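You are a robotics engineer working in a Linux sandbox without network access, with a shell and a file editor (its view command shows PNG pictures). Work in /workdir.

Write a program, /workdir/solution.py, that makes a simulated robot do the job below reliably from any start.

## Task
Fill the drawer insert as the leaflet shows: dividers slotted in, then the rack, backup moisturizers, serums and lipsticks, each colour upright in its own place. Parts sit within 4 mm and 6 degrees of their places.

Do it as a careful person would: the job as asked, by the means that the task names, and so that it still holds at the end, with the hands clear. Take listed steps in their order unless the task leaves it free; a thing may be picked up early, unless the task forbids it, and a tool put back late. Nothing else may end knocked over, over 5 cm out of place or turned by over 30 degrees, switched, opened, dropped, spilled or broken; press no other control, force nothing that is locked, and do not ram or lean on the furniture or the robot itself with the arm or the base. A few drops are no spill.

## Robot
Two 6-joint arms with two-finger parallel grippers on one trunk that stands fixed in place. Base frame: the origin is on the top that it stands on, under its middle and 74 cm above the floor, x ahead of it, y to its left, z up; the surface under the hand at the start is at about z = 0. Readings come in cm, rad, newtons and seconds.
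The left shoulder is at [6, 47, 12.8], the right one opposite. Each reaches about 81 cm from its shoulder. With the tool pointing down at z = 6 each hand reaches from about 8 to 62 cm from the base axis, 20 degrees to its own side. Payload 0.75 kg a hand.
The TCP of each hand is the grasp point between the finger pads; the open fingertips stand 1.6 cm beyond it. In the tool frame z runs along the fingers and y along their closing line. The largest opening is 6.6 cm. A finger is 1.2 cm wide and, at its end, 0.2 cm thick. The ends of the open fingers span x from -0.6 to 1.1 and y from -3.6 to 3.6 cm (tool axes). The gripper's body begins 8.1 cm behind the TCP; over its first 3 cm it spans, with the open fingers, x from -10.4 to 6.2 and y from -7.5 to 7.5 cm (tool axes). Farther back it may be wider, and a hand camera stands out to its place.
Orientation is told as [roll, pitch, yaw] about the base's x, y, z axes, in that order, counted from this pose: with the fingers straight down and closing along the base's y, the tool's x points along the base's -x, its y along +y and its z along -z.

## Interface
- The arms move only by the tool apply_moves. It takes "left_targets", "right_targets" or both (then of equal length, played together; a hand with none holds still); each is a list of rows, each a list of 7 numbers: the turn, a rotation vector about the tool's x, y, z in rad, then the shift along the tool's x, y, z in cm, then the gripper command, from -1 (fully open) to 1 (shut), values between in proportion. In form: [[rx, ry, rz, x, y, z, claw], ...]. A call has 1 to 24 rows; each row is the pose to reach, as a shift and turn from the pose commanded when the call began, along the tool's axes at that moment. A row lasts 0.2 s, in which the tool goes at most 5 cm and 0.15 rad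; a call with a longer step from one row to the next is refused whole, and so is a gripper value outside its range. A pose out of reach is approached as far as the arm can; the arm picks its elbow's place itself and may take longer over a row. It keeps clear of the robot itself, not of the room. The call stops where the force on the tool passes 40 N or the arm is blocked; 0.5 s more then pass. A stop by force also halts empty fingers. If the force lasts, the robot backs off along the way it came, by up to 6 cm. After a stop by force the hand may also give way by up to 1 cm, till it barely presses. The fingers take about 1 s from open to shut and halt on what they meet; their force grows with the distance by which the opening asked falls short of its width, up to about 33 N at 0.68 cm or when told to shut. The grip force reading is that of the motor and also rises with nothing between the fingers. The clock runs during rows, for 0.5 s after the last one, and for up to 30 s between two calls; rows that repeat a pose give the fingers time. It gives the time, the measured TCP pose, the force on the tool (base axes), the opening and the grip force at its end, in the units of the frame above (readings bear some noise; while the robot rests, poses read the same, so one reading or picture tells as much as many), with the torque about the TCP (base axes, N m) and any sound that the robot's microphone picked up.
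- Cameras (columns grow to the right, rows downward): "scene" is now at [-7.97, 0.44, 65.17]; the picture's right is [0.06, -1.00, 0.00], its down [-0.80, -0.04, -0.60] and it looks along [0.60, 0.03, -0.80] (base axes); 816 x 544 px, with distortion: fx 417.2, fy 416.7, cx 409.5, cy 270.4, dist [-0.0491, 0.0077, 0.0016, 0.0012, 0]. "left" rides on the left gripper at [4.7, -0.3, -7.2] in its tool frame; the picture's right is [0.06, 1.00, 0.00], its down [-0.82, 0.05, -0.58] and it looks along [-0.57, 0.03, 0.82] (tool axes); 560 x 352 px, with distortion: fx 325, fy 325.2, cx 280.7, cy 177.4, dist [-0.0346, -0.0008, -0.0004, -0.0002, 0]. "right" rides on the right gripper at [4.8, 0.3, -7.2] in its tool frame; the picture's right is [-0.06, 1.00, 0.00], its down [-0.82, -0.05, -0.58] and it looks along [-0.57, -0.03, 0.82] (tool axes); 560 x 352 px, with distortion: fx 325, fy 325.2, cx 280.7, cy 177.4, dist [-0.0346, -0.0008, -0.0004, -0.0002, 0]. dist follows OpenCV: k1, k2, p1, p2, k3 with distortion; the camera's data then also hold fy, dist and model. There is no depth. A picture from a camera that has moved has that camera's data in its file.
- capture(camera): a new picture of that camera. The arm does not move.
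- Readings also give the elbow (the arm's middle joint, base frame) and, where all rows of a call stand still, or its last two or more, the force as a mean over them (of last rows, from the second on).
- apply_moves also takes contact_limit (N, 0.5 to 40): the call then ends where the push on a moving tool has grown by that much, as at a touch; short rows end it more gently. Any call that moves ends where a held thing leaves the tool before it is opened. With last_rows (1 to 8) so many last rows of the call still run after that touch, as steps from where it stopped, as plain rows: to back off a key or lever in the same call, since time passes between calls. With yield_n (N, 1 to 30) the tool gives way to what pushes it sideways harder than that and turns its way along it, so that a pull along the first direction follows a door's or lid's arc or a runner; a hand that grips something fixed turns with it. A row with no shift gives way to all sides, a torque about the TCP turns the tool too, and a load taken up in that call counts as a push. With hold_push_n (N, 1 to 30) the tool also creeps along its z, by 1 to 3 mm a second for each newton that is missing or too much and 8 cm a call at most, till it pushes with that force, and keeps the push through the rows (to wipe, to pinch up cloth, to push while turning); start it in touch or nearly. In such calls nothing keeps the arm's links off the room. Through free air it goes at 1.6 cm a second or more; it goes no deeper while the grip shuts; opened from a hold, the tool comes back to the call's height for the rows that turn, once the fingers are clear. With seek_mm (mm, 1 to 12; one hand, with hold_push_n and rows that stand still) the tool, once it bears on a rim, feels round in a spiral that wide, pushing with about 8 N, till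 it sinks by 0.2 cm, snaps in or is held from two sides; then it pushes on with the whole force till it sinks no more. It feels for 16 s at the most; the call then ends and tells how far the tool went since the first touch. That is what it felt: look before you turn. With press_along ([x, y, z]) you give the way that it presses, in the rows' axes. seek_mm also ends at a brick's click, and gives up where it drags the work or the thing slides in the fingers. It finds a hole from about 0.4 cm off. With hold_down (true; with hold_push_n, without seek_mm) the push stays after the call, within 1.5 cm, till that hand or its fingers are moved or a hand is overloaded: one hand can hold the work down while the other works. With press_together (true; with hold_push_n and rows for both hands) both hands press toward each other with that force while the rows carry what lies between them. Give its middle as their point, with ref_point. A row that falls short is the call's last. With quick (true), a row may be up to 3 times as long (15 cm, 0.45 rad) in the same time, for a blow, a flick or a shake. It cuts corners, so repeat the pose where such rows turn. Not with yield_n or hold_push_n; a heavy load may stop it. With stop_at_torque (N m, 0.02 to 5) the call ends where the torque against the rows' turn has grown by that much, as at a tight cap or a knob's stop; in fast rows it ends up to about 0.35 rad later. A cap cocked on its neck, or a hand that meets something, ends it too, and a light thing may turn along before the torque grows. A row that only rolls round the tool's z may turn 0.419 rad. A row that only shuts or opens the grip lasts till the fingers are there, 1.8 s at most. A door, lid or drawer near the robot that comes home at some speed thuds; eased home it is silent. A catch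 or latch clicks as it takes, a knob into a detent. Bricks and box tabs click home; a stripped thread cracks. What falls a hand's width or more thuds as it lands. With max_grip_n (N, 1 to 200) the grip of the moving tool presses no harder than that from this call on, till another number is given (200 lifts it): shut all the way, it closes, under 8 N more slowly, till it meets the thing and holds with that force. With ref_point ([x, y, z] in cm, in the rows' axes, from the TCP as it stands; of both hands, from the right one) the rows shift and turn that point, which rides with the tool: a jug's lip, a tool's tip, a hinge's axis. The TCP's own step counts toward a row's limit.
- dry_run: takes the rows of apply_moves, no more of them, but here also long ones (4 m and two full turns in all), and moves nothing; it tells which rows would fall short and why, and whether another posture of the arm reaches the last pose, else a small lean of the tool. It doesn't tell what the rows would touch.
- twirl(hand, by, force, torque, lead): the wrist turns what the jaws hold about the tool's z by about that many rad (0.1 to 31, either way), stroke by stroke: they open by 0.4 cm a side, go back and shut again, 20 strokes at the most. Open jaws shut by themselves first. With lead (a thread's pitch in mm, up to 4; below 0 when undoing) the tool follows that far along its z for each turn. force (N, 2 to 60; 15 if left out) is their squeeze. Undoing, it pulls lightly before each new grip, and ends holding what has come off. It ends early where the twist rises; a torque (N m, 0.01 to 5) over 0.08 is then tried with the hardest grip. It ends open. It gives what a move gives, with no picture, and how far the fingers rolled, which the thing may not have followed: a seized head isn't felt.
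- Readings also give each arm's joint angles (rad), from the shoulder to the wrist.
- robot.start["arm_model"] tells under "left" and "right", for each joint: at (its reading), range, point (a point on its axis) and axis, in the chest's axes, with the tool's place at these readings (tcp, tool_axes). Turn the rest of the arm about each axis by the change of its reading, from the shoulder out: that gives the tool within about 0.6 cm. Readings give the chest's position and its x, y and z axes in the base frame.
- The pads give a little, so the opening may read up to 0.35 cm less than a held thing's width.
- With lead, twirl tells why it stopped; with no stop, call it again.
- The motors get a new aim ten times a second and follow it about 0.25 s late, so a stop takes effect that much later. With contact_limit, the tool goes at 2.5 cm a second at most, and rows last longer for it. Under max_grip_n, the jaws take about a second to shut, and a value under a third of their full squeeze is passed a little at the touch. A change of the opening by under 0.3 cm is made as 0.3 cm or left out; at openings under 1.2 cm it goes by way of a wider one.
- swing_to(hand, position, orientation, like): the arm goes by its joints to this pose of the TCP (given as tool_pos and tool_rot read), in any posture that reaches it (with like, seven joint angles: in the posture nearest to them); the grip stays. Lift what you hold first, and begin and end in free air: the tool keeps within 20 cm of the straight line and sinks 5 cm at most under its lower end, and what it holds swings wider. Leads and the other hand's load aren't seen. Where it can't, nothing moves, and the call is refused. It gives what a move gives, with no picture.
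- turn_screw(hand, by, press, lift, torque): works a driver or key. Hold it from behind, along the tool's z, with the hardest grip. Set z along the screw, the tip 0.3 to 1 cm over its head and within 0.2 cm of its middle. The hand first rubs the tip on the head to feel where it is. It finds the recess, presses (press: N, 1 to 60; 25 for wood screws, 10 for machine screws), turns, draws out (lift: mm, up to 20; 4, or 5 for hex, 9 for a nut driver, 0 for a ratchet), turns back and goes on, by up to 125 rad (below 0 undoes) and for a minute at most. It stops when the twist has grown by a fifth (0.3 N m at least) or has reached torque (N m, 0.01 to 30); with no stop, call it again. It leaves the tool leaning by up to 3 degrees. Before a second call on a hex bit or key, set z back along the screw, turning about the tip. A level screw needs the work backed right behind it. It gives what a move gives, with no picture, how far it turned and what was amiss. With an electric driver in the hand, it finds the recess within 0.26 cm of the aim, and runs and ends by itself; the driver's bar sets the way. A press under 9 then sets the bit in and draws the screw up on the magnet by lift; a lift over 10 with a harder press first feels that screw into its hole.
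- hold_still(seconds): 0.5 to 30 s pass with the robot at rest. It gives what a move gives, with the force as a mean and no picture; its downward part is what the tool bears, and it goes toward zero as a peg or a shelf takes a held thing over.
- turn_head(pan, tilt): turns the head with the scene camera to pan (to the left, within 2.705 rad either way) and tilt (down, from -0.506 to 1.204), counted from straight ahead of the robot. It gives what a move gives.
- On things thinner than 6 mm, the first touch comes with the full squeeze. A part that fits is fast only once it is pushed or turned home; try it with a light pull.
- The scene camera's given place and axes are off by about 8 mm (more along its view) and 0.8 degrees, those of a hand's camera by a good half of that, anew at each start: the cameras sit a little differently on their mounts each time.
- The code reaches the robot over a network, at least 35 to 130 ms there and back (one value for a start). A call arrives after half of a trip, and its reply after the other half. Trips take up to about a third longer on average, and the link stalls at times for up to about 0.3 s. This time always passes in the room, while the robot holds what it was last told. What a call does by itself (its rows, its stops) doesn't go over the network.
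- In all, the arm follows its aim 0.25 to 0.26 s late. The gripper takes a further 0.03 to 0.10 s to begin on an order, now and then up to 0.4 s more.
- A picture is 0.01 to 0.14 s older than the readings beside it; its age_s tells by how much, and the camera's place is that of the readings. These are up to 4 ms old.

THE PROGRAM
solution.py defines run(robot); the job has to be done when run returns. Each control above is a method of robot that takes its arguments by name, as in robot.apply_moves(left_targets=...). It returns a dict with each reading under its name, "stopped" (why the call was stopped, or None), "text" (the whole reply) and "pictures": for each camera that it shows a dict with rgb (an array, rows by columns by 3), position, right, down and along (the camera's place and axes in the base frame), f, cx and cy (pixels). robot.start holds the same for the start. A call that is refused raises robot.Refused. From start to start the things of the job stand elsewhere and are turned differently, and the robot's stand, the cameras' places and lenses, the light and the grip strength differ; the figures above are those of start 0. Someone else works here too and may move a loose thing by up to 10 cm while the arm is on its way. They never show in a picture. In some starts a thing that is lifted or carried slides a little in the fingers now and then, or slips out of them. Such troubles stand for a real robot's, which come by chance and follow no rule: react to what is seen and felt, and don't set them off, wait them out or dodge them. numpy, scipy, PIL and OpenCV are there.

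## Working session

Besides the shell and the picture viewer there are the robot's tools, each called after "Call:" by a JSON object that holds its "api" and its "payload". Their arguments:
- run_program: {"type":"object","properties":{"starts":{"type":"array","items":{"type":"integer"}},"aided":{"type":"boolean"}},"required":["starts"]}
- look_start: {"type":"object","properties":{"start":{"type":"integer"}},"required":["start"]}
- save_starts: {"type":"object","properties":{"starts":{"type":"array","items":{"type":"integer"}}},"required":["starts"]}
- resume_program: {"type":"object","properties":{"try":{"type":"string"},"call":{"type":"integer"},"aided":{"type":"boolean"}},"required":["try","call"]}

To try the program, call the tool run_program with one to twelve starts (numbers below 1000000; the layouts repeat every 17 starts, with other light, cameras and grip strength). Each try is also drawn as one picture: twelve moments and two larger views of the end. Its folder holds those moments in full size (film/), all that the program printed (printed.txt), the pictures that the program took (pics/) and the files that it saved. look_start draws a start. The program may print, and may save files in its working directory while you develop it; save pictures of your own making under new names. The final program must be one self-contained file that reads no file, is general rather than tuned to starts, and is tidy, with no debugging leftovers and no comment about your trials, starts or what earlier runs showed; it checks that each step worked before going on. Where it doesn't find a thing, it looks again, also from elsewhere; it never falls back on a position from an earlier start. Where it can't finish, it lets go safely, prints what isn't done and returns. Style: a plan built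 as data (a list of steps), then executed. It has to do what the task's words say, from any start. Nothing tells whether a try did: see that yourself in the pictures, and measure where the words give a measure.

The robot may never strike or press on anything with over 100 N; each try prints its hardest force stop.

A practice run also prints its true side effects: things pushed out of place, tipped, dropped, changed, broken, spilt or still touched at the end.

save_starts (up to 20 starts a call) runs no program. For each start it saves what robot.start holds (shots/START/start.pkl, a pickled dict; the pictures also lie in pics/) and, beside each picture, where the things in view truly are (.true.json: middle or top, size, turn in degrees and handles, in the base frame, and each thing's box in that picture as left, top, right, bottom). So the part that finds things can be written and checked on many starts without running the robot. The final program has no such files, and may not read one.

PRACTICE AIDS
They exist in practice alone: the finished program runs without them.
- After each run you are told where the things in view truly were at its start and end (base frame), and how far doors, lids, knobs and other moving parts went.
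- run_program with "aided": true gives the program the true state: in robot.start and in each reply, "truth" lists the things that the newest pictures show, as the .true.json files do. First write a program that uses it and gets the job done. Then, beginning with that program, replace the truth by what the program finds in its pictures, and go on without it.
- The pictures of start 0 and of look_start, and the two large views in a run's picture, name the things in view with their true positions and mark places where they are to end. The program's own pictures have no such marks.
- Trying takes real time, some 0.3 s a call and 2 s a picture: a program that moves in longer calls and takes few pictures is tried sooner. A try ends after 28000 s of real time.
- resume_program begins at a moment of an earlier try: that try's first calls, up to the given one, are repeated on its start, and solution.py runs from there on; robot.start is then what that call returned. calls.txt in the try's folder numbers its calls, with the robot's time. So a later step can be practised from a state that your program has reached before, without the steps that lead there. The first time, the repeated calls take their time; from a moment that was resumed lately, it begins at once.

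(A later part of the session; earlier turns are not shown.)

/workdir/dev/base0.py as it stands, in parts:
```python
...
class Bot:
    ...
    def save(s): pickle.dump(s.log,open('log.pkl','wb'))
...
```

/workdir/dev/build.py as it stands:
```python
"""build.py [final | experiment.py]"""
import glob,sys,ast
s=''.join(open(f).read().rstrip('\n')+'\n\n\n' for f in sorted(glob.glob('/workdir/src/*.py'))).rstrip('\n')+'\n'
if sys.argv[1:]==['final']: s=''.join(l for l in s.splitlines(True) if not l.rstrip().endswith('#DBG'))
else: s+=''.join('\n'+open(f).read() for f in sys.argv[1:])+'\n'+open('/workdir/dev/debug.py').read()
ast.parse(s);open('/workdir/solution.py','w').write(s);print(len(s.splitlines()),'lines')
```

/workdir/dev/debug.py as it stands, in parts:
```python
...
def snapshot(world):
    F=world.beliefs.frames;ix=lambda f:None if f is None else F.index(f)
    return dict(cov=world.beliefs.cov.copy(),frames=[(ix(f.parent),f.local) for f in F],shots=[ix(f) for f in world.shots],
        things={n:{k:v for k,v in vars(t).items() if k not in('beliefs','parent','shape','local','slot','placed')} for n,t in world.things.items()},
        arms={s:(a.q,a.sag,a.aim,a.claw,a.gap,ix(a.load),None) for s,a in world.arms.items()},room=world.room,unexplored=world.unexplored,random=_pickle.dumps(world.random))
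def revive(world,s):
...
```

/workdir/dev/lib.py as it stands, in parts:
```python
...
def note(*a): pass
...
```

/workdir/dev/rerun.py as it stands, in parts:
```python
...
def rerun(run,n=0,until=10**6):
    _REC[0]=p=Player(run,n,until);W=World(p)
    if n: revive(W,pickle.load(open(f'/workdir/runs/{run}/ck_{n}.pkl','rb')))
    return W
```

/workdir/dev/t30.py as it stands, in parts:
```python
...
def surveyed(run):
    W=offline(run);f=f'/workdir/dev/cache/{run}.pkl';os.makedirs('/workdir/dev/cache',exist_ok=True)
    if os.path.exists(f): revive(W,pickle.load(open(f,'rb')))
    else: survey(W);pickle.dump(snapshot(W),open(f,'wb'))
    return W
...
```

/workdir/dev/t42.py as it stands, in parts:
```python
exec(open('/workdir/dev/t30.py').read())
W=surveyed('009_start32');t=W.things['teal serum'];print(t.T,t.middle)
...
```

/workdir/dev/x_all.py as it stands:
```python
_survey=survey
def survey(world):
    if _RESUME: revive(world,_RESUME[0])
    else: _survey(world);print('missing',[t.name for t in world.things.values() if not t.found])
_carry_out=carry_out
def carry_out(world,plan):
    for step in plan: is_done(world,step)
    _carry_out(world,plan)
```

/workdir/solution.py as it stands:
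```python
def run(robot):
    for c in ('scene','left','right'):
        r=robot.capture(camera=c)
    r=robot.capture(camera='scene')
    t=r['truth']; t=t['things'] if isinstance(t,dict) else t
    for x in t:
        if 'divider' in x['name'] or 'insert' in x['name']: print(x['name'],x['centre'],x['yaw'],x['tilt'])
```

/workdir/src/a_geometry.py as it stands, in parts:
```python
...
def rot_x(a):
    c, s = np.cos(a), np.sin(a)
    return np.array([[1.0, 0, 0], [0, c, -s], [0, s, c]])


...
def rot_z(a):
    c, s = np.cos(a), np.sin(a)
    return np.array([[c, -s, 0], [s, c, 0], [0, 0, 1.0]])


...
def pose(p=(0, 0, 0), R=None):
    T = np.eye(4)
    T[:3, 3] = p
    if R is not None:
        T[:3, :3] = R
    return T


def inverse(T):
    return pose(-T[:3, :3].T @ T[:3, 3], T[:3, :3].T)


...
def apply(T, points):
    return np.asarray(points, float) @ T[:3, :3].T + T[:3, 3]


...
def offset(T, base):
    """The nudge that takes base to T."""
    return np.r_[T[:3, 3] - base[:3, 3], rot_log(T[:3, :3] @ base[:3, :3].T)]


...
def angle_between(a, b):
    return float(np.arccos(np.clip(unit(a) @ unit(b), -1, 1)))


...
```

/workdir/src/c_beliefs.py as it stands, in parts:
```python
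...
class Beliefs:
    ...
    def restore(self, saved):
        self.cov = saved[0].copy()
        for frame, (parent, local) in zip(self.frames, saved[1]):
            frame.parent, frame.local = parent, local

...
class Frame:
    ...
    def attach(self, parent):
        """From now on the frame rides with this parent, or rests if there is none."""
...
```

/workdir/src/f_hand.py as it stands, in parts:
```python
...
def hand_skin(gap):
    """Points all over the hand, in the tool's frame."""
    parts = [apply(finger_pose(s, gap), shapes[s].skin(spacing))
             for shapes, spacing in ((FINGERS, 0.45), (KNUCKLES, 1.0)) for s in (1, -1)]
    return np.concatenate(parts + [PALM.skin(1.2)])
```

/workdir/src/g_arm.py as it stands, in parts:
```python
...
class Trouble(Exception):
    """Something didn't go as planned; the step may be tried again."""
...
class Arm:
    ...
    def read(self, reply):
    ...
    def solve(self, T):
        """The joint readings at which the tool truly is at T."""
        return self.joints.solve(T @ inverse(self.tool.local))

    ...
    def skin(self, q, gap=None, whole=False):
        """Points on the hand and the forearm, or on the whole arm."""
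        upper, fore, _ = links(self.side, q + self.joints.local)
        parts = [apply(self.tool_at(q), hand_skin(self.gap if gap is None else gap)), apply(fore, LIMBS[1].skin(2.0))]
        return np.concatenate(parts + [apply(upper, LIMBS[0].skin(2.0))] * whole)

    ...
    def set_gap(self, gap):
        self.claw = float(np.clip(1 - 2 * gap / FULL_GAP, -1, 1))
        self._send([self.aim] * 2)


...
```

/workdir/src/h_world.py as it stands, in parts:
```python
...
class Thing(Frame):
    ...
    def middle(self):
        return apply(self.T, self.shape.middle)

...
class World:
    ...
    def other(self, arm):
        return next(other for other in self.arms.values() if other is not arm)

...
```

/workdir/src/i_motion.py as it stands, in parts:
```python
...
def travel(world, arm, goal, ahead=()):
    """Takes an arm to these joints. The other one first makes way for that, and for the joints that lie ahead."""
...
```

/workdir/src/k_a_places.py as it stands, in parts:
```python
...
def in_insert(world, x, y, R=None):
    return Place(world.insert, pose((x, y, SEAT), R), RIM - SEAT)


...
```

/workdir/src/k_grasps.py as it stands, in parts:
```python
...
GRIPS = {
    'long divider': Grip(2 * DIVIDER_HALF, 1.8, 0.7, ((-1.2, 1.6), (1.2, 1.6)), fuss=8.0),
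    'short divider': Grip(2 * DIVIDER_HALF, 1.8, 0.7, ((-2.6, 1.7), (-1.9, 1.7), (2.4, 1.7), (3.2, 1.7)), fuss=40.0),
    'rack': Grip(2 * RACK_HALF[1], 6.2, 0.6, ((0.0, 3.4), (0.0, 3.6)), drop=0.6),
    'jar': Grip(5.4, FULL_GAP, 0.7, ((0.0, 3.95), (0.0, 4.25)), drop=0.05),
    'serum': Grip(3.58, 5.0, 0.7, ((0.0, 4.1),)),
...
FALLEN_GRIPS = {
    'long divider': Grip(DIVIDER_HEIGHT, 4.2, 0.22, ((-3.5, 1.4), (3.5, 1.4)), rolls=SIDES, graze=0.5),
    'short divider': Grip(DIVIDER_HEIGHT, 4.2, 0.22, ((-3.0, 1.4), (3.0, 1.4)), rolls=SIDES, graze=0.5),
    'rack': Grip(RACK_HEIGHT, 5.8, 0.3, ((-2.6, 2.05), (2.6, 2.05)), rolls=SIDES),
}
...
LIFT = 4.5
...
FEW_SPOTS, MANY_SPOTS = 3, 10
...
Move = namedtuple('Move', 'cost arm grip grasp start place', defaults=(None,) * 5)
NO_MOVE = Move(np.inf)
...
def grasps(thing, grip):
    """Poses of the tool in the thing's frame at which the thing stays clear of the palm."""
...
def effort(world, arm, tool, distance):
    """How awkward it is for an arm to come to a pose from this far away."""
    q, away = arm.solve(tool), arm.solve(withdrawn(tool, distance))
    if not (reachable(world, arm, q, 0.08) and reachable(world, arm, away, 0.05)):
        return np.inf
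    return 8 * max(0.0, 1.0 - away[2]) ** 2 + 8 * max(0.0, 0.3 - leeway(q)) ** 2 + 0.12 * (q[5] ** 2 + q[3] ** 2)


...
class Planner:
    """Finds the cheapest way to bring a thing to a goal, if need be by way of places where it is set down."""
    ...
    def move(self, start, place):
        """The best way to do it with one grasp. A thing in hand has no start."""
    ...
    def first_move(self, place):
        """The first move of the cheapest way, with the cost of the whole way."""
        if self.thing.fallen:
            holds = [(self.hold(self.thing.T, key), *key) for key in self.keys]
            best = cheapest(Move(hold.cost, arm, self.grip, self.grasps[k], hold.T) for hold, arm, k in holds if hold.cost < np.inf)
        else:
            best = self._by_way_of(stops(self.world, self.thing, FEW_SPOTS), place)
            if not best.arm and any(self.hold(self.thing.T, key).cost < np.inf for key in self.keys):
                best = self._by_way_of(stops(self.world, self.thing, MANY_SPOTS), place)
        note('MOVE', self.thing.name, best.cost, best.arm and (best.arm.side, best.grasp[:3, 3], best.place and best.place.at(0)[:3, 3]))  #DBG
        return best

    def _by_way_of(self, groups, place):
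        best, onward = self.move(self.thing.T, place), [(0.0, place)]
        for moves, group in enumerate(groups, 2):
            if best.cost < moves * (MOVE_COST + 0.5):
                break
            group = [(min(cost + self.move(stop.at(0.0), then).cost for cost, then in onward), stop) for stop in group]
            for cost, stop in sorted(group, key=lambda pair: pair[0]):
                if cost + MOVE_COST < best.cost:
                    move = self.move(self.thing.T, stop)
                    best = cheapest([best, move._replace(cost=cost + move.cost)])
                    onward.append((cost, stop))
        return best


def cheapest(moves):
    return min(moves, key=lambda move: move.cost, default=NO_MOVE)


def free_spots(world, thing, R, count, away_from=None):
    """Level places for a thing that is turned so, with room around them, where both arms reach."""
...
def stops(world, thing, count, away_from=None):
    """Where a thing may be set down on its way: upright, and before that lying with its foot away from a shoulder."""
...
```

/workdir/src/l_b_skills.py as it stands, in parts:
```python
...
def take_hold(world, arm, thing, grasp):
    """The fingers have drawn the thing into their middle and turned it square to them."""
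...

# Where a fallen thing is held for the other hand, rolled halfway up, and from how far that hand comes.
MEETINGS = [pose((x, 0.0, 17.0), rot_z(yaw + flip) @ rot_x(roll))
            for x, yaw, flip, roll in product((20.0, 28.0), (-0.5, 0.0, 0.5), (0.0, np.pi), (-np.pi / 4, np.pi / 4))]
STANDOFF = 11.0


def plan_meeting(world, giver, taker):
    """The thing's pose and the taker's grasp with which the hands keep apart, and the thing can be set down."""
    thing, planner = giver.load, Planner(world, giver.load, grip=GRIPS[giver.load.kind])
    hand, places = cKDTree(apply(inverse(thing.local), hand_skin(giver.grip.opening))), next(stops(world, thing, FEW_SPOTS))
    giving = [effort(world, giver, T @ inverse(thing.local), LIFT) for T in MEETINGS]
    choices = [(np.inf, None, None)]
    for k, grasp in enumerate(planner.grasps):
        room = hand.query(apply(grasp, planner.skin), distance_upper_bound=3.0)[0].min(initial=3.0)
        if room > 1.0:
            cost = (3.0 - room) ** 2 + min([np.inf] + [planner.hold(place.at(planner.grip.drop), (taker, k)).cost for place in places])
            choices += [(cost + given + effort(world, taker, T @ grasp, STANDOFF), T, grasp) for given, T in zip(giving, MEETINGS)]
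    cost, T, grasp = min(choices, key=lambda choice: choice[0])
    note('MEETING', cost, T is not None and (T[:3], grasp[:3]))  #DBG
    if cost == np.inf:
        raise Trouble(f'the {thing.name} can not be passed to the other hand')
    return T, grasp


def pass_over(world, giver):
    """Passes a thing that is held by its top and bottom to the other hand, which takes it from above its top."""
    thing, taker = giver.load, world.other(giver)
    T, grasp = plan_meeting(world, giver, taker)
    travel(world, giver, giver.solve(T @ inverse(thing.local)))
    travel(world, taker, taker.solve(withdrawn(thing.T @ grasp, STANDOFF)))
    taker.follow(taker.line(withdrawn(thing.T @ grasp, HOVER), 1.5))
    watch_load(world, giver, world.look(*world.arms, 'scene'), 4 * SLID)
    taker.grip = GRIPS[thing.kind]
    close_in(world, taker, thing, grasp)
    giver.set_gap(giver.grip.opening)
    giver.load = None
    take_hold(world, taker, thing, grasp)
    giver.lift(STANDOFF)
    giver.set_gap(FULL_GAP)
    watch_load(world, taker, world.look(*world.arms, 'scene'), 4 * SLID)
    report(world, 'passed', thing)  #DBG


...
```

```bash
cd /workdir && export OMP_NUM_THREADS=1 && cat dev/replay.py && ls dev/cache && ls runs/008_start0 runs/009_start18 runs/008_start0/pics 2>&1 | head -30; ls shots | head -30; for d in runs/*; do n=$(ls $d/pics 2>/dev/null | wc -l); [ $n -gt 0 ] && echo $d $n; done; python3 - <<'E'
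exec(open('/workdir/dev/rerun.py').read())
Arm.can_follow=lambda *a:True
for run,n,name,cell in (('019_start67',1108,'yellow serum',2),('019_start58',1525,'brown serum',0),('016_start66',686,'teal serum',3)):
    W=rerun(run,n);th=W.things[name];t=time.time()
    m=Planner(W,th).first_move(in_insert(W,SERUM_ROW,CELLS[cell]));print(run,m.cost,time.time()-t)
E
```

```text
exec(open('/workdir/dev/t18.py').read())
class Replay:
    """feeds the pictures of a try, in order, to a world that doesn't move"""
    def __init__(s,run):
        s.t=Try(run);s.n=0;s.start=s.t.reply(0);s.world=None
    def capture(s,camera):
        while True:
            s.n+=1;name,kw,r=s.t.calls[s.n]
            if name=='apply_moves' and 'refused' not in r:
                for side in SHOULDERS:
                    if side+'_targets' in kw: s.world.arms[side].read(r)
            if name=='capture' and kw['camera']==camera: return s.t.reply(s.n)
    def __getattr__(s,name): return lambda **kw:None
def offline(run):
    global travel,rest,look_from
    look_from=lambda W,arm,*a:W.look(arm.side) if next(kw['camera'] for name,kw,_ in r.t.calls[r.n+1:] if name=='capture')==arm.side else []
    travel=lambda *a,**k:None;rest=lambda *a,**k:None;Arm._send=lambda *a,**k:None
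    r=Replay(run);W=World(r);r.world=W;return W
008_start0.pkl
008_start10.pkl
008_start11.pkl
008_start14.pkl
008_start16.pkl
008_start8.pkl
009_start18.pkl
009_start19.pkl
009_start20.pkl
009_start21.pkl
009_start22.pkl
009_start23.pkl
009_start24.pkl
009_start26.pkl
009_start29.pkl
009_start30.pkl
009_start32.pkl
013_start5.pkl
probe.pkl
ls: cannot access 'runs/008_start0/pics': No such file or directory
runs/008_start0:
calls.txt
film.png
notes.txt
printed.txt
replies.pkl
solution.py

runs/009_start18:
calls.txt
film.png
notes.txt
printed.txt
replies.pkl
solution.py
0
1
10
11
12
13
14
15
16
2
3
4
5
6
7
8
9
runs/002_start11 1
runs/020_start83 40
runs/021_start83 10
[1108] MOVE yellow serum 17.012 ('left', array([0.85, 0.  , 3.56]), array([14.461, 24.293,  1.79 ]))
019_start67 17.012062933930125 4.177537202835083
[1525] MOVE brown serum 17.527 ('left', array([0.614, 0.   , 1.002]), array([14.461, 21.293,  1.79 ]))
019_start58 17.527336773858345 3.6297404766082764
[686] MOVE teal serum 20.315 ('left', array([0.614, 0.   , 1.002]), array([15.961,  4.793,  1.79 ]))
016_start66 20.314968917491797 3.1225905418395996
```

```bash
cd /workdir && export OMP_NUM_THREADS=1 && (timeout 550 python3 dev/t30.py 008_start0 008_start10 008_start11 008_start14 008_start16 008_start8 009_start18 009_start19 > /tmp/a.log 2>&1 &  timeout 550 python3 dev/t30.py 009_start20 009_start21 009_start22 009_start23 009_start24 009_start26 009_start29 009_start30 009_start32 > /tmp/b.log 2>&1; wait); cat /tmp/a.log /tmp/b.log
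```

```text
008_start0 missing [] doubted []
lodi l5:0/0 | lodi l4:0/0 | shdi r10:10/10 l4:0/0 (19s) | shdi r11:0/0 l4:0/0 (12s) | shdi r7:0/0 | ra r6:20/20 | grja l7:30/30 | pija l5:20/20 | blja l5:10/10 | whja l5:0/0 | tese l6:20/20 | yese l5:15/10 | blse l4:0/0 | brse l11:39/45 | reli l4:0/0 | pili r6:30/30 | orli r5:20/20 | puli r4:10/10 | blli r4:0/0 | 
008_start10 missing [] doubted []
lodi l5:0/0 | lodi l4:0/0 | shdi r10:10/10 l4:0/0 (22s) | shdi r11:0/0 l4:0/0 (14s) | shdi r7:0/0 | ra r6:10/10 | grja l6:30/30 | pija l5:20/20 | blja l5:17/10 | whja l5:10/10 | tese r5:10/10 | yese l5:10/10 | blse l4:0/0 | brse l10:38/52 | reli l4:0/0 | pili r6:30/30 | orli r5:20/20 | puli r4:10/10 | blli r4:0/0 | 
008_start11 missing [] doubted []
lodi l5:0/3 | lodi SHOVE l5:0/0 | shdi r10:10/10 l4:0/0 (21s) | shdi r11:0/0 l4:0/0 (14s) | shdi r11:10/10 | ra r6:10/10 | grja l7:31/30 | pija l5:20/20 | blja l5:12/10 | whja l5:0/0 | tese l6:21/20 | yese l4:10/10 | blse l4:0/0 | brse l4:0/0 | reli r11:30/60 | pili r6:30/30 | orli r5:20/20 | puli r4:10/10 | blli r4:1/0 | 
008_start14 missing [] doubted []
lodi l5:0/0 | lodi l4:0/0 | shdi r10:10/10 l4:0/0 (23s) | shdi r11:20/20 l4:0/0 (13s) | shdi r6:0/0 | ra r7:7/10 | grja l6:30/30 | pija l6:21/20 | blja l5:10/10 | whja l5:0/0 | tese l9:38/52 | yese l4:10/10 | blse l4:0/0 | brse l4:1/0 | reli l4:0/0 | pili r6:30/30 | orli r5:20/20 | puli r4:10/10 | blli r4:0/0 | 
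008_start16 missing [] doubted []
lodi l4:0/0 | lodi l4:0/0 | shdi r10:10/10 l4:0/0 (21s) | shdi r11:20/20 l4:0/0 (13s) | shdi r7:0/0 | ra r6:20/20 | grja l6:30/30 | pija l5:20/20 | blja l5:11/10 | whja l5:10/10 | tese l10:38/52 | yese l17:0/0 r9:45/45 | blse l4:0/0 | brse l5:10/10 | reli l4:0/0 | pili r6:30/30 | orli r5:20/20 | puli r4:10/10 | blli r4:0/0 | 
008_start8 missing [] doubted []
lodi l4:0/0 | lodi l4:0/0 | shdi r10:10/10 l4:0/0 (16s) | shdi r11:10/10 l4:0/0 (11s) | shdi r7:0/0 | ra r7:21/20 | grja l7:31/30 | pija l5:20/20 | blja l5:10/10 | whja l5:10/10 | tese l6:20/20 | yese l5:10/10 | blse l4:0/0 | brse l4:0/0 | reli r13:0/0 l8:38/52 | pili r6:30/30 | orli r5:20/20 | puli r4:10/10 | blli r4:0/0 | 
009_start18 missing ['black lipstick'] doubted []
lodi l5:0/0 | lodi l4:0/0 | shdi r10:10/10 l4:0/0 (23s) | shdi r11:10/10 l4:0/0 (14s) | shdi r7:0/0 | ra r6:10/10 | grja l6:30/30 | pija l5:20/20 | blja l5:11/10 | whja l5:0/0 | tese l6:20/20 | yese l5:10/10 | blse l4:0/0 | brse l4:0/0 | reli l4:0/0 | pili r6:30/30 | orli r5:20/20 | puli r4:10/10 | blli IMPOSSIBLE | 
009_start19 missing [] doubted []
lodi l4:0/0 | lodi l4:0/0 | shdi r10:10/10 l4:0/0 (21s) | shdi r11:0/0 l4:0/0 (13s) | shdi r6:0/0 | ra r6:10/10 | grja l6:30/30 | pija l5:20/20 | blja l5:11/10 | whja l5:3/0 | tese l6:23/20 | yese l5:11/10 | blse l4:0/0 | brse l4:0/0 | reli r7:38/38 | pili r6:30/30 | orli r5:20/20 | puli r4:10/10 | blli r4:0/0 | 
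009_start20 missing [] doubted []
lodi l5:0/0 | lodi l4:0/0 | shdi r10:10/10 l4:0/0 (13s) | shdi r11:10/10 l4:0/0 (9s) | shdi r7:0/0 | ra r6:10/10 | grja l7:30/30 | pija l5:22/20 | blja l5:10/10 | whja l5:3/0 | tese l6:20/20 | yese l5:10/10 | blse l4:0/0 | brse l9:38/52 | reli r7:38/38 | pili r6:30/30 | orli r5:20/20 | puli r4:10/10 | blli r4:0/0 | 
009_start21 missing [] doubted []
lodi l5:10/10 | lodi l5:1/0 | shdi r11:20/20 l5:0/0 (20s) | shdi r8:10/10 | shdi r6:0/0 | ra r10:10/10 | grja l8:38/38 | pija l6:29/30 | blja l5:7/10 | whja l5:10/10 | tese l7:30/30 | yese l5:20/20 | blse l4:10/10 | brse l4:0/0 | reli l5:20/20 | pili r5:20/20 | orli r4:10/10 | puli r4:0/0 | blli r4:2/0 | 
009_start22 missing [] doubted []
lodi l4:0/0 | lodi l4:0/0 | shdi r10:10/10 l4:0/0 (21s) | shdi r11:10/10 l4:0/0 (12s) | shdi r6:0/0 | ra <purple lipstick> r5:11/10 r6:10/10 | grja l6:30/30 | pija l7:21/20 | blja l5:10/10 | whja l5:1/0 | tese l6:20/20 | yese l4:10/10 | blse l4:0/0 | brse l4:0/0 | reli r7:38/38 | pili r6:30/30 | orli r5:20/20 | puli l4:10/10 | blli r4:0/0 | 
009_start23 missing [] doubted []
lodi l5:0/0 | lodi l4:0/0 | shdi r10:10/10 l4:0/0 (19s) | shdi r11:10/10 l4:0/0 (11s) | shdi r6:0/0 | ra r7:20/20 | grja l6:30/30 | pija l5:20/20 | blja l5:10/10 | whja l5:10/10 | tese l6:20/20 | yese l5:11/10 | blse l4:0/0 | brse l9:38/52 | reli l5:19/20 | pili r6:30/30 | orli r5:20/20 | puli r4:10/10 | blli r9:41/52 | 
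009_start24 missing [] doubted []
lodi l5:0/0 | lodi l4:0/0 | shdi r12:10/10 l5:0/0 (16s) | shdi r12:20/20 l5:0/0 (11s) | shdi r7:0/0 | ra r6:19/20 | grja l7:30/30 | pija l5:20/20 | blja l5:10/10 | whja l5:10/10 | tese l9:38/52 | yese l5:10/10 | blse l4:0/0 | brse l18:19/20 l10:45/45 | reli l4:0/0 | pili r6:30/30 | orli r5:20/20 | puli r4:10/10 | blli r9:37/52 | 
009_start26 missing [] doubted []
lodi l5:0/0 | lodi l4:0/0 | shdi r10:10/10 l4:0/0 (16s) | shdi r11:10/10 l4:0/0 (10s) | shdi r12:10/10 r5:0/0 | ra r6:20/20 | grja l7:30/30 | pija l5:21/20 | blja l5:10/10 | whja l5:10/10 | tese l6:20/20 | yese l5:10/10 | blse l4:0/0 | brse l4:0/0 | reli l4:10/10 | pili r6:30/30 | orli r5:20/20 | puli r4:10/10 | blli r4:0/0 | 
009_start29 missing ['rack', 'short holder', 'short divider 2', 'short divider 3'] doubted ['white jar', 'short divider 1']
lodi l4:0/0 | lodi l4:0/0 | shdi r8:0/0 l4:0/0 | shdi IMPOSSIBLE | shdi IMPOSSIBLE | ra IMPOSSIBLE | grja l6:31/30 | pija l5:21/20 | blja l5:10/10 | whja r10:20/20 l5:20/20 | tese l5:20/20 | yese l16:0/0 l11:38/52 | blse l4:0/0 | brse l4:0/0 | reli l4:10/10 | pili r6:30/30 | orli r5:20/20 | puli r4:10/10 | blli r4:0/0 | 
009_start30 missing [] doubted []
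lodi l4:0/0 | lodi l4:0/0 | shdi r10:10/10 l4:0/0 (21s) | shdi r11:10/10 l4:0/0 (13s) | shdi r7:0/0 | ra r6:10/10 | grja l6:30/30 | pija l5:20/20 | blja l5:11/10 | whja l5:1/0 | tese l6:20/20 | yese l4:10/10 | blse l4:0/0 | brse l4:0/0 | reli r8:38/52 | pili r6:30/30 | orli r5:20/20 | puli r4:10/10 | blli r4:0/0 | 
009_start32 missing [] doubted []
lodi l5:0/0 | lodi l10:0/0 | shdi r11:10/10 l5:0/0 (15s) | shdi r11:10/10 | shdi r10:10/10 | ra r6:10/10 | grja l7:30/30 | pija l5:20/20 | blja l5:10/10 | whja l5:0/0 | tese l20:20/20 l12:30/60 | yese l5:10/10 | blse l4:0/0 | brse l4:0/0 | reli r9:29/60 | pili r5:20/20 | orli r4:10/10 | puli r4:0/0 | blli r4:0/0 | 
```

```bash
cd /workdir && export OMP_NUM_THREADS=1 && cat > dev/t46.py <<'E'
"""fallen things: is there a grasp and a meeting?"""
import sys
sys.argv=['x']+sys.argv[1:]
exec(open('/workdir/dev/t30.py').read())
W=surveyed('009_start19');rng=np.random.default_rng(1)
for name in sys.argv[1:]:
  th=W.things[name];T0=th.T
  for k in range(6):
    R=rot_z(rng.uniform(-np.pi,np.pi))@KINDS[th.kind].stances[1+k%2].R
    spots=list(free_spots(W,th,R,6))
    if not spots: print('no spot');continue
    th.attach(None);th.put(spots[rng.integers(len(spots))].at(0));t=time.time()
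    m=Planner(W,th).first_move(in_insert(W,SHORT_ROW,0))
    if not m.arm: print(name,th.middle,'NO GRASP');continue
    saved=W.beliefs.save();arm=m.arm;arm.grip=m.grip;th.put(m.start);q0=arm.q
    arm.joints.q=arm.solve(m.start@m.grasp);take_hold(W,arm,th,m.grasp)
    out=f'{name} {th.middle.round(0)} {arm.side} cost {m.cost:.1f} lean {np.degrees(angle_between((m.start@m.grasp)[:3,2],-UP)):.0f} off {offset(th.local,inverse(m.grasp)).round(2)}'
    try:
        T,G=plan_meeting(W,arm,W.other(arm))
        o=W.other(arm);qa,qb=arm.solve(T@inverse(th.local)),o.solve(T@G)
        d=cKDTree(arm.skin(qa,whole=True)).query(o.skin(qb,1.8,whole=True))[0].min()
        out+=f' meet {T[:3,3]} giver z {(T@inverse(th.local))[:3,2].round(2)} taker z {(T@G)[:3,2].round(2)} spots {apply(m.grasp,TIP[:3,3])[0]:.1f} {apply(G,TIP[:3,3])[0]:.1f} dist {d:.1f}'
    except Trouble as e: out+=' '+str(e)
    print(out,'%.0fs'%(time.time()-t));arm.load=None;arm.joints.q=q0;W.beliefs.restore(saved)
  th.put(T0)
E
timeout 550 python3 dev/t46.py "short divider 1" "long divider 1" rack
```

```text
short divider 1 [ 28.   -22.     1.11] NO GRASP
short divider 1 [32. 36.  1.] left cost 0.3 lean 10 off [-0.  0.  0. -0. -0.  0.] meet [20.  0. 17.] giver z [ 0.49 -0.53 -0.7 ] taker z [-0.49  0.53 -0.7 ] spots 3.0 -1.8 dist 3.3 1s
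short divider 1 [32. 33.  1.] left cost 0.4 lean 20 off [-0. -0.  0.  0. -0.  0.] the short divider 1 can not be passed to the other hand 1s
short divider 1 [13. 26.  0.] left cost 0.0 lean 0 off [-0.  0. -0.  0. -0.  0.] meet [20.  0. 17.] giver z [ 0.34 -0.62 -0.71] taker z [-0.49  0.53 -0.7 ] spots 3.0 -1.8 dist 2.6 1s
short divider 1 [13.  5.  0.] left cost 0.0 lean 0 off [-0.  0.  0.  0. -0.  0.] meet [20.  0. 17.] giver z [ 0.34 -0.62 -0.71] taker z [-0.49  0.53 -0.7 ] spots -3.0 2.3 dist 3.0 1s
short divider 1 [29. 35.  1.] left cost 0.0 lean 0 off [ 0.  0.  0. -0. -0.  0.] meet [20.  0. 17.] giver z [ 0.34 -0.62 -0.71] taker z [-0.49  0.53 -0.7 ] spots 3.0 -1.8 dist 2.6 1s
no spot
long divider 1 [13. -5.  0.] right cost 0.0 lean 0 off [-0.  0. -0. -0.  0.  0.] meet [28.  0. 17.] giver z [ 0.    0.71 -0.71] taker z [-0.34 -0.66 -0.66] spots -3.5 1.0 dist 2.5 0s
no spot
no spot
long divider 1 [13. -5.  0.] right cost 0.0 lean 0 off [-0.  0. -0. -0.  0. -0.] meet [20.  0. 17.] giver z [-0.    0.71 -0.71] taker z [ 0.34 -0.66 -0.66] spots -3.5 1.0 dist 2.5 0s
no spot
no spot
no spot
no spot
rack [13. -1.  2.] left cost 0.0 lean 0 off [-0.   -0.02 -0.    0.   -0.    0.  ] meet [20.  0. 17.] giver z [ 0.   -0.71 -0.71] taker z [-0.62  0.56 -0.56] spots 2.6 0.4 dist 1.6 1s
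rack [13.  2.  2.] right cost 0.0 lean 0 off [ 0.    0.02 -0.   -0.   -0.   -0.  ] meet [20.  0. 17.] giver z [ 0.34  0.62 -0.71] taker z [-0.81 -0.19 -0.56] spots 2.6 0.4 dist 1.6 1s
no spot
```

```bash
cd /workdir && python3 - <<'E'
import re
p='src/l_b_skills.py';s=open(p).read()
a=s.index("# Where a fallen thing is held for the other hand");b=s.index("def pass_over")
s=s[:a]+s[b:]
s=s.replace("""    T, grasp = plan_meeting(world, giver, taker)
    travel(world, giver""","""    cost, T, grasp = Meetings(world, thing).best(giver, inverse(thing.local))
    note('MEETING', cost, T is not None and (T[:3], grasp[:3]))  #DBG
    if cost == np.inf:
        raise Trouble(f'the {thing.name} can not be passed to the other hand')
    travel(world, giver""")
open(p,'w').write(s)
p='src/k_grasps.py';s=open(p).read()
s=s.replace("""            holds = [(self.hold(self.thing.T, key), *key) for key in self.keys]
            best = cheapest(Move(hold.cost, arm, self.grip, self.grasps[k], hold.T) for hold, arm, k in holds if hold.cost < np.inf)
""","""            best = self._to_meeting()
""")
s=s.replace("""    def _by_way_of(self, groups, place):""","""    def _to_meeting(self):
        best, meetings = NO_MOVE, Meetings(self.world, self.thing)
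        for arm, k in self.keys:
            hold = self.hold(self.thing.T, (arm, k))
            if hold.cost < best.cost:
                cost = hold.cost + meetings.best(arm, self.grasps[k])[0]
                best = cheapest([best, Move(cost, arm, self.grip, self.grasps[k], hold.T)])
        return best

    def _by_way_of(self, groups, place):""")
s=s.replace("""def cheapest(moves):""",'''# Where a fallen thing is held for the other hand, rolled halfway up, and from how far that hand comes.
MEETINGS = [pose((x, 0.0, 17.0), rot_z(yaw + flip) @ rot_x(roll))
            for x, yaw, flip, roll in product((20.0, 28.0), (-0.5, 0.0, 0.5), (0.0, np.pi), (-np.pi / 4, np.pi / 4))]
STANDOFF = 11.0


class Meetings:
    """Finds how a thing that is held by its top and bottom is best passed to the other hand, to be set down upright."""

    def __init__(self, world, thing):
        self.world, self.planner = world, Planner(world, thing, grip=GRIPS[thing.kind])
        self.skin, self.places = hand_skin(FALLEN_GRIPS[thing.kind].opening), next(stops(world, thing, FEW_SPOTS))

    def best(self, giver, given):
        """The cost, the thing's pose and the taker's grasp."""
        world, planner, taker = self.world, self.planner, self.world.other(giver)
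        hand, giving = cKDTree(apply(given, self.skin)), [effort(world, giver, T @ given, LIFT) for T in MEETINGS]
        choices = [(np.inf, None, None)]
        for k, grasp in enumerate(planner.grasps):
            room = hand.query(apply(grasp, planner.skin), distance_upper_bound=3.0)[0].min(initial=3.0)
            if room > 1.0:
                onward = min([np.inf] + [planner.hold(place.at(planner.grip.drop), (taker, k)).cost for place in self.places])
                choices += [((3.0 - room) ** 2 + onward + cost + effort(world, taker, T @ grasp, STANDOFF), T, grasp)
                            for cost, T in zip(giving, MEETINGS) if cost + onward < np.inf]
        return min(choices, key=lambda choice: choice[0])


def cheapest(moves):''')
open(p,'w').write(s)
p='dev/t46.py';s=open(p).read()
s=s.replace("T,G=plan_meeting(W,arm,W.other(arm))","c,T,G=Meetings(W,th).best(arm,inverse(th.local))\n        if c==np.inf: raise Trouble('no meeting')").replace("for k in range(6)","for k in range(8)")
open(p,'w').write(s)
E
export OMP_NUM_THREADS=1; timeout 550 python3 dev/t46.py "short divider 1" "long divider 1" rack | grep -v "no spot"
```

```text
short divider 1 [ 28.   -22.     1.11] NO GRASP
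short divider 1 [32. 36.  1.] left cost 1.3 lean 10 off [-0.  0.  0. -0. -0.  0.] meet [20.  0. 17.] giver z [ 0.49 -0.53 -0.7 ] taker z [-0.49  0.53 -0.7 ] spots 3.0 -1.8 dist 3.3 3s
short divider 1 [32. 33.  1.] left cost 6.3 lean 10 off [-0. -0.  0. -0. -0.  0.] meet [20.  0. 17.] giver z [ 0.49 -0.53 -0.7 ] taker z [-0.02  0.75 -0.66] spots 3.0 -1.7 dist 0.9 3s
short divider 1 [13. 26.  0.] left cost 1.0 lean 0 off [-0.  0. -0.  0. -0.  0.] meet [20.  0. 17.] giver z [ 0.34 -0.62 -0.71] taker z [-0.49  0.53 -0.7 ] spots 3.0 -1.8 dist 2.6 4s
short divider 1 [13.  5.  0.] left cost 1.9 lean 10 off [-0. -0.  0.  0. -0.  0.] meet [20.  0. 17.] giver z [ 0.18 -0.69 -0.7 ] taker z [-0.02  0.75 -0.66] spots 3.0 -1.7 dist 2.7 11s
short divider 1 [29. 35.  1.] left cost 1.0 lean 0 off [ 0.  0.  0. -0. -0.  0.] meet [20.  0. 17.] giver z [ 0.34 -0.62 -0.71] taker z [-0.49  0.53 -0.7 ] spots 3.0 -1.8 dist 2.6 2s
short divider 1 [ 28.   -22.     1.11] NO GRASP
short divider 1 [13. 20.  0.] left cost 1.1 lean 10 off [ 0. -0.  0. -0. -0.  0.] meet [28.  0. 17.] giver z [-0.18 -0.69 -0.7 ] taker z [ 0.18  0.69 -0.7 ] spots 3.0 -1.8 dist 2.6 5s
long divider 1 [13.  2.  0.] left cost 0.6 lean 10 off [-0.  0.  0. -0. -0.  0.] meet [28.  0. 17.] giver z [-0.17 -0.7  -0.7 ] taker z [ 0.17  0.7  -0.7 ] spots 3.5 -1.1 dist 2.2 2s
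long divider 1 [ 13. -25.   0.] right cost 0.7 lean 10 off [ 0.  0. -0. -0.  0. -0.] meet [28.  0. 17.] giver z [ 0.18  0.69 -0.7 ] taker z [-0.18 -0.69 -0.7 ] spots 3.5 -1.1 dist 2.2 2s
long divider 1 [29. 33.  1.] left cost 0.8 lean 10 off [-0.  0.  0.  0. -0. -0.] meet [28.  0. 17.] giver z [-0.17 -0.7  -0.7 ] taker z [ 0.17  0.7  -0.7 ] spots 3.5 -1.1 dist 2.2 1s
long divider 1 [ 13. -11.   0.] right cost 1.6 lean 10 off [-0. -0.  0.  0. -0. -0.] meet [28.  0. 17.] giver z [ 0.18  0.69 -0.7 ] taker z [-0.18 -0.69 -0.7 ] spots 3.5 -1.1 dist 2.2 2s
rack [13. 13.  2.] left cost 1.8 lean 30 off [ 0.    0.02  0.    0.    0.   -0.  ] meet [28.  0. 17.] giver z [-0.15 -0.78 -0.61] taker z [-0.02  0.75 -0.66] spots 2.5 0.2 dist 1.6 2s
rack [ 13. -10.   2.] left cost 2.6 lean 30 off [ 0.    0.02  0.    0.    0.   -0.  ] meet [28.  0. 17.] giver z [-0.15 -0.78 -0.61] taker z [-0.02  0.75 -0.66] spots 2.5 0.2 dist 1.6 2s
rack [13.  0.  2.] right cost 2.5 lean 30 off [-0.   -0.02 -0.   -0.    0.    0.  ] meet [28.  0. 17.] giver z [-0.15  0.78 -0.61] taker z [-0.02 -0.75 -0.66] spots 2.5 0.2 dist 1.6 3s
```

```bash
cd /workdir && cat > dev/x_drop.py <<'E'
# practice harness: lets go of things at random to exercise the recovery
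_DR=dict(rng=None,left=None)
def _drop_now(arm):
    note('HARNESS DROP',arm.load.name,arm.load.middle)
    arm.set_gap(min(FULL_GAP,arm.grip.width+1.5));arm.set_gap(0.0)
_follow=Arm.follow
def _want(arm):
    if _DR['rng'] is None:
        _DR['rng']=np.random.default_rng(int(abs(arm.robot.start['pictures']['scene']['position'][0])*1e4)+DROP_SEED)
        _DR['left']=set(_DR['rng'].choice(DROP_RANGE,DROP_COUNT,replace=False).tolist());_DR['n']=-1
        note('HARNESS',_DR['left'])
    _DR['n']+=1
    return _DR['n'] in _DR['left']
_pick=pick
def pick(world,move,thing):
    _pick(world,move,thing)
    _DR['armed']=move.arm if _want(move.arm) else None
def follow(arm,path):
    if _DR.get('armed') is arm and arm.load is not None and len(path)>8:
        _DR['armed']=None
        k=1+int(len(path)*_DR['rng'].choice([0.0,0.2,0.35,0.5,0.65,0.8]))
        _follow(arm,path[:k]);_drop_now(arm);path=path[k:]
    _follow(arm,path)
Arm.follow=follow
_make_plan=make_plan
def make_plan(world): return _make_plan(world)[:DROP_STEPS]
E
cat > dev/x_d1.py <<'E'
DROP_SEED,DROP_RANGE,DROP_COUNT,DROP_STEPS=0,7,1,6
E
sed -i 's/a.claw,a.gap,ix(a.load),None) for/a.claw,a.gap,ix(a.load),a.grip and tuple(a.grip)) for/; s/a.claw,a.gap,l,_=s\[.arms.\]\[k\];a.load=fr(l)/a.claw,a.gap,l,g=s["arms"][k];a.load=fr(l);a.grip=Grip(*g) if g else a.load and GRIPS[a.load.kind]/' dev/debug.py && grep -n "grip" dev/debug.py && python3 dev/build.py dev/x_d1.py dev/x_drop.py dev/x_all.py
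```

```text
24:        arms={s:(a.q,a.sag,a.aim,a.claw,a.gap,ix(a.load),a.grip and tuple(a.grip)) for s,a in world.arms.items()},room=world.room,unexplored=world.unexplored,random=_pickle.dumps(world.random))
31:    for k,a in world.arms.items(): a.joints.q,a.sag,a.aim,a.claw,a.gap,l,g=s["arms"][k];a.load=fr(l);a.grip=Grip(*g) if g else a.load and GRIPS[a.load.kind]
2823 lines
```

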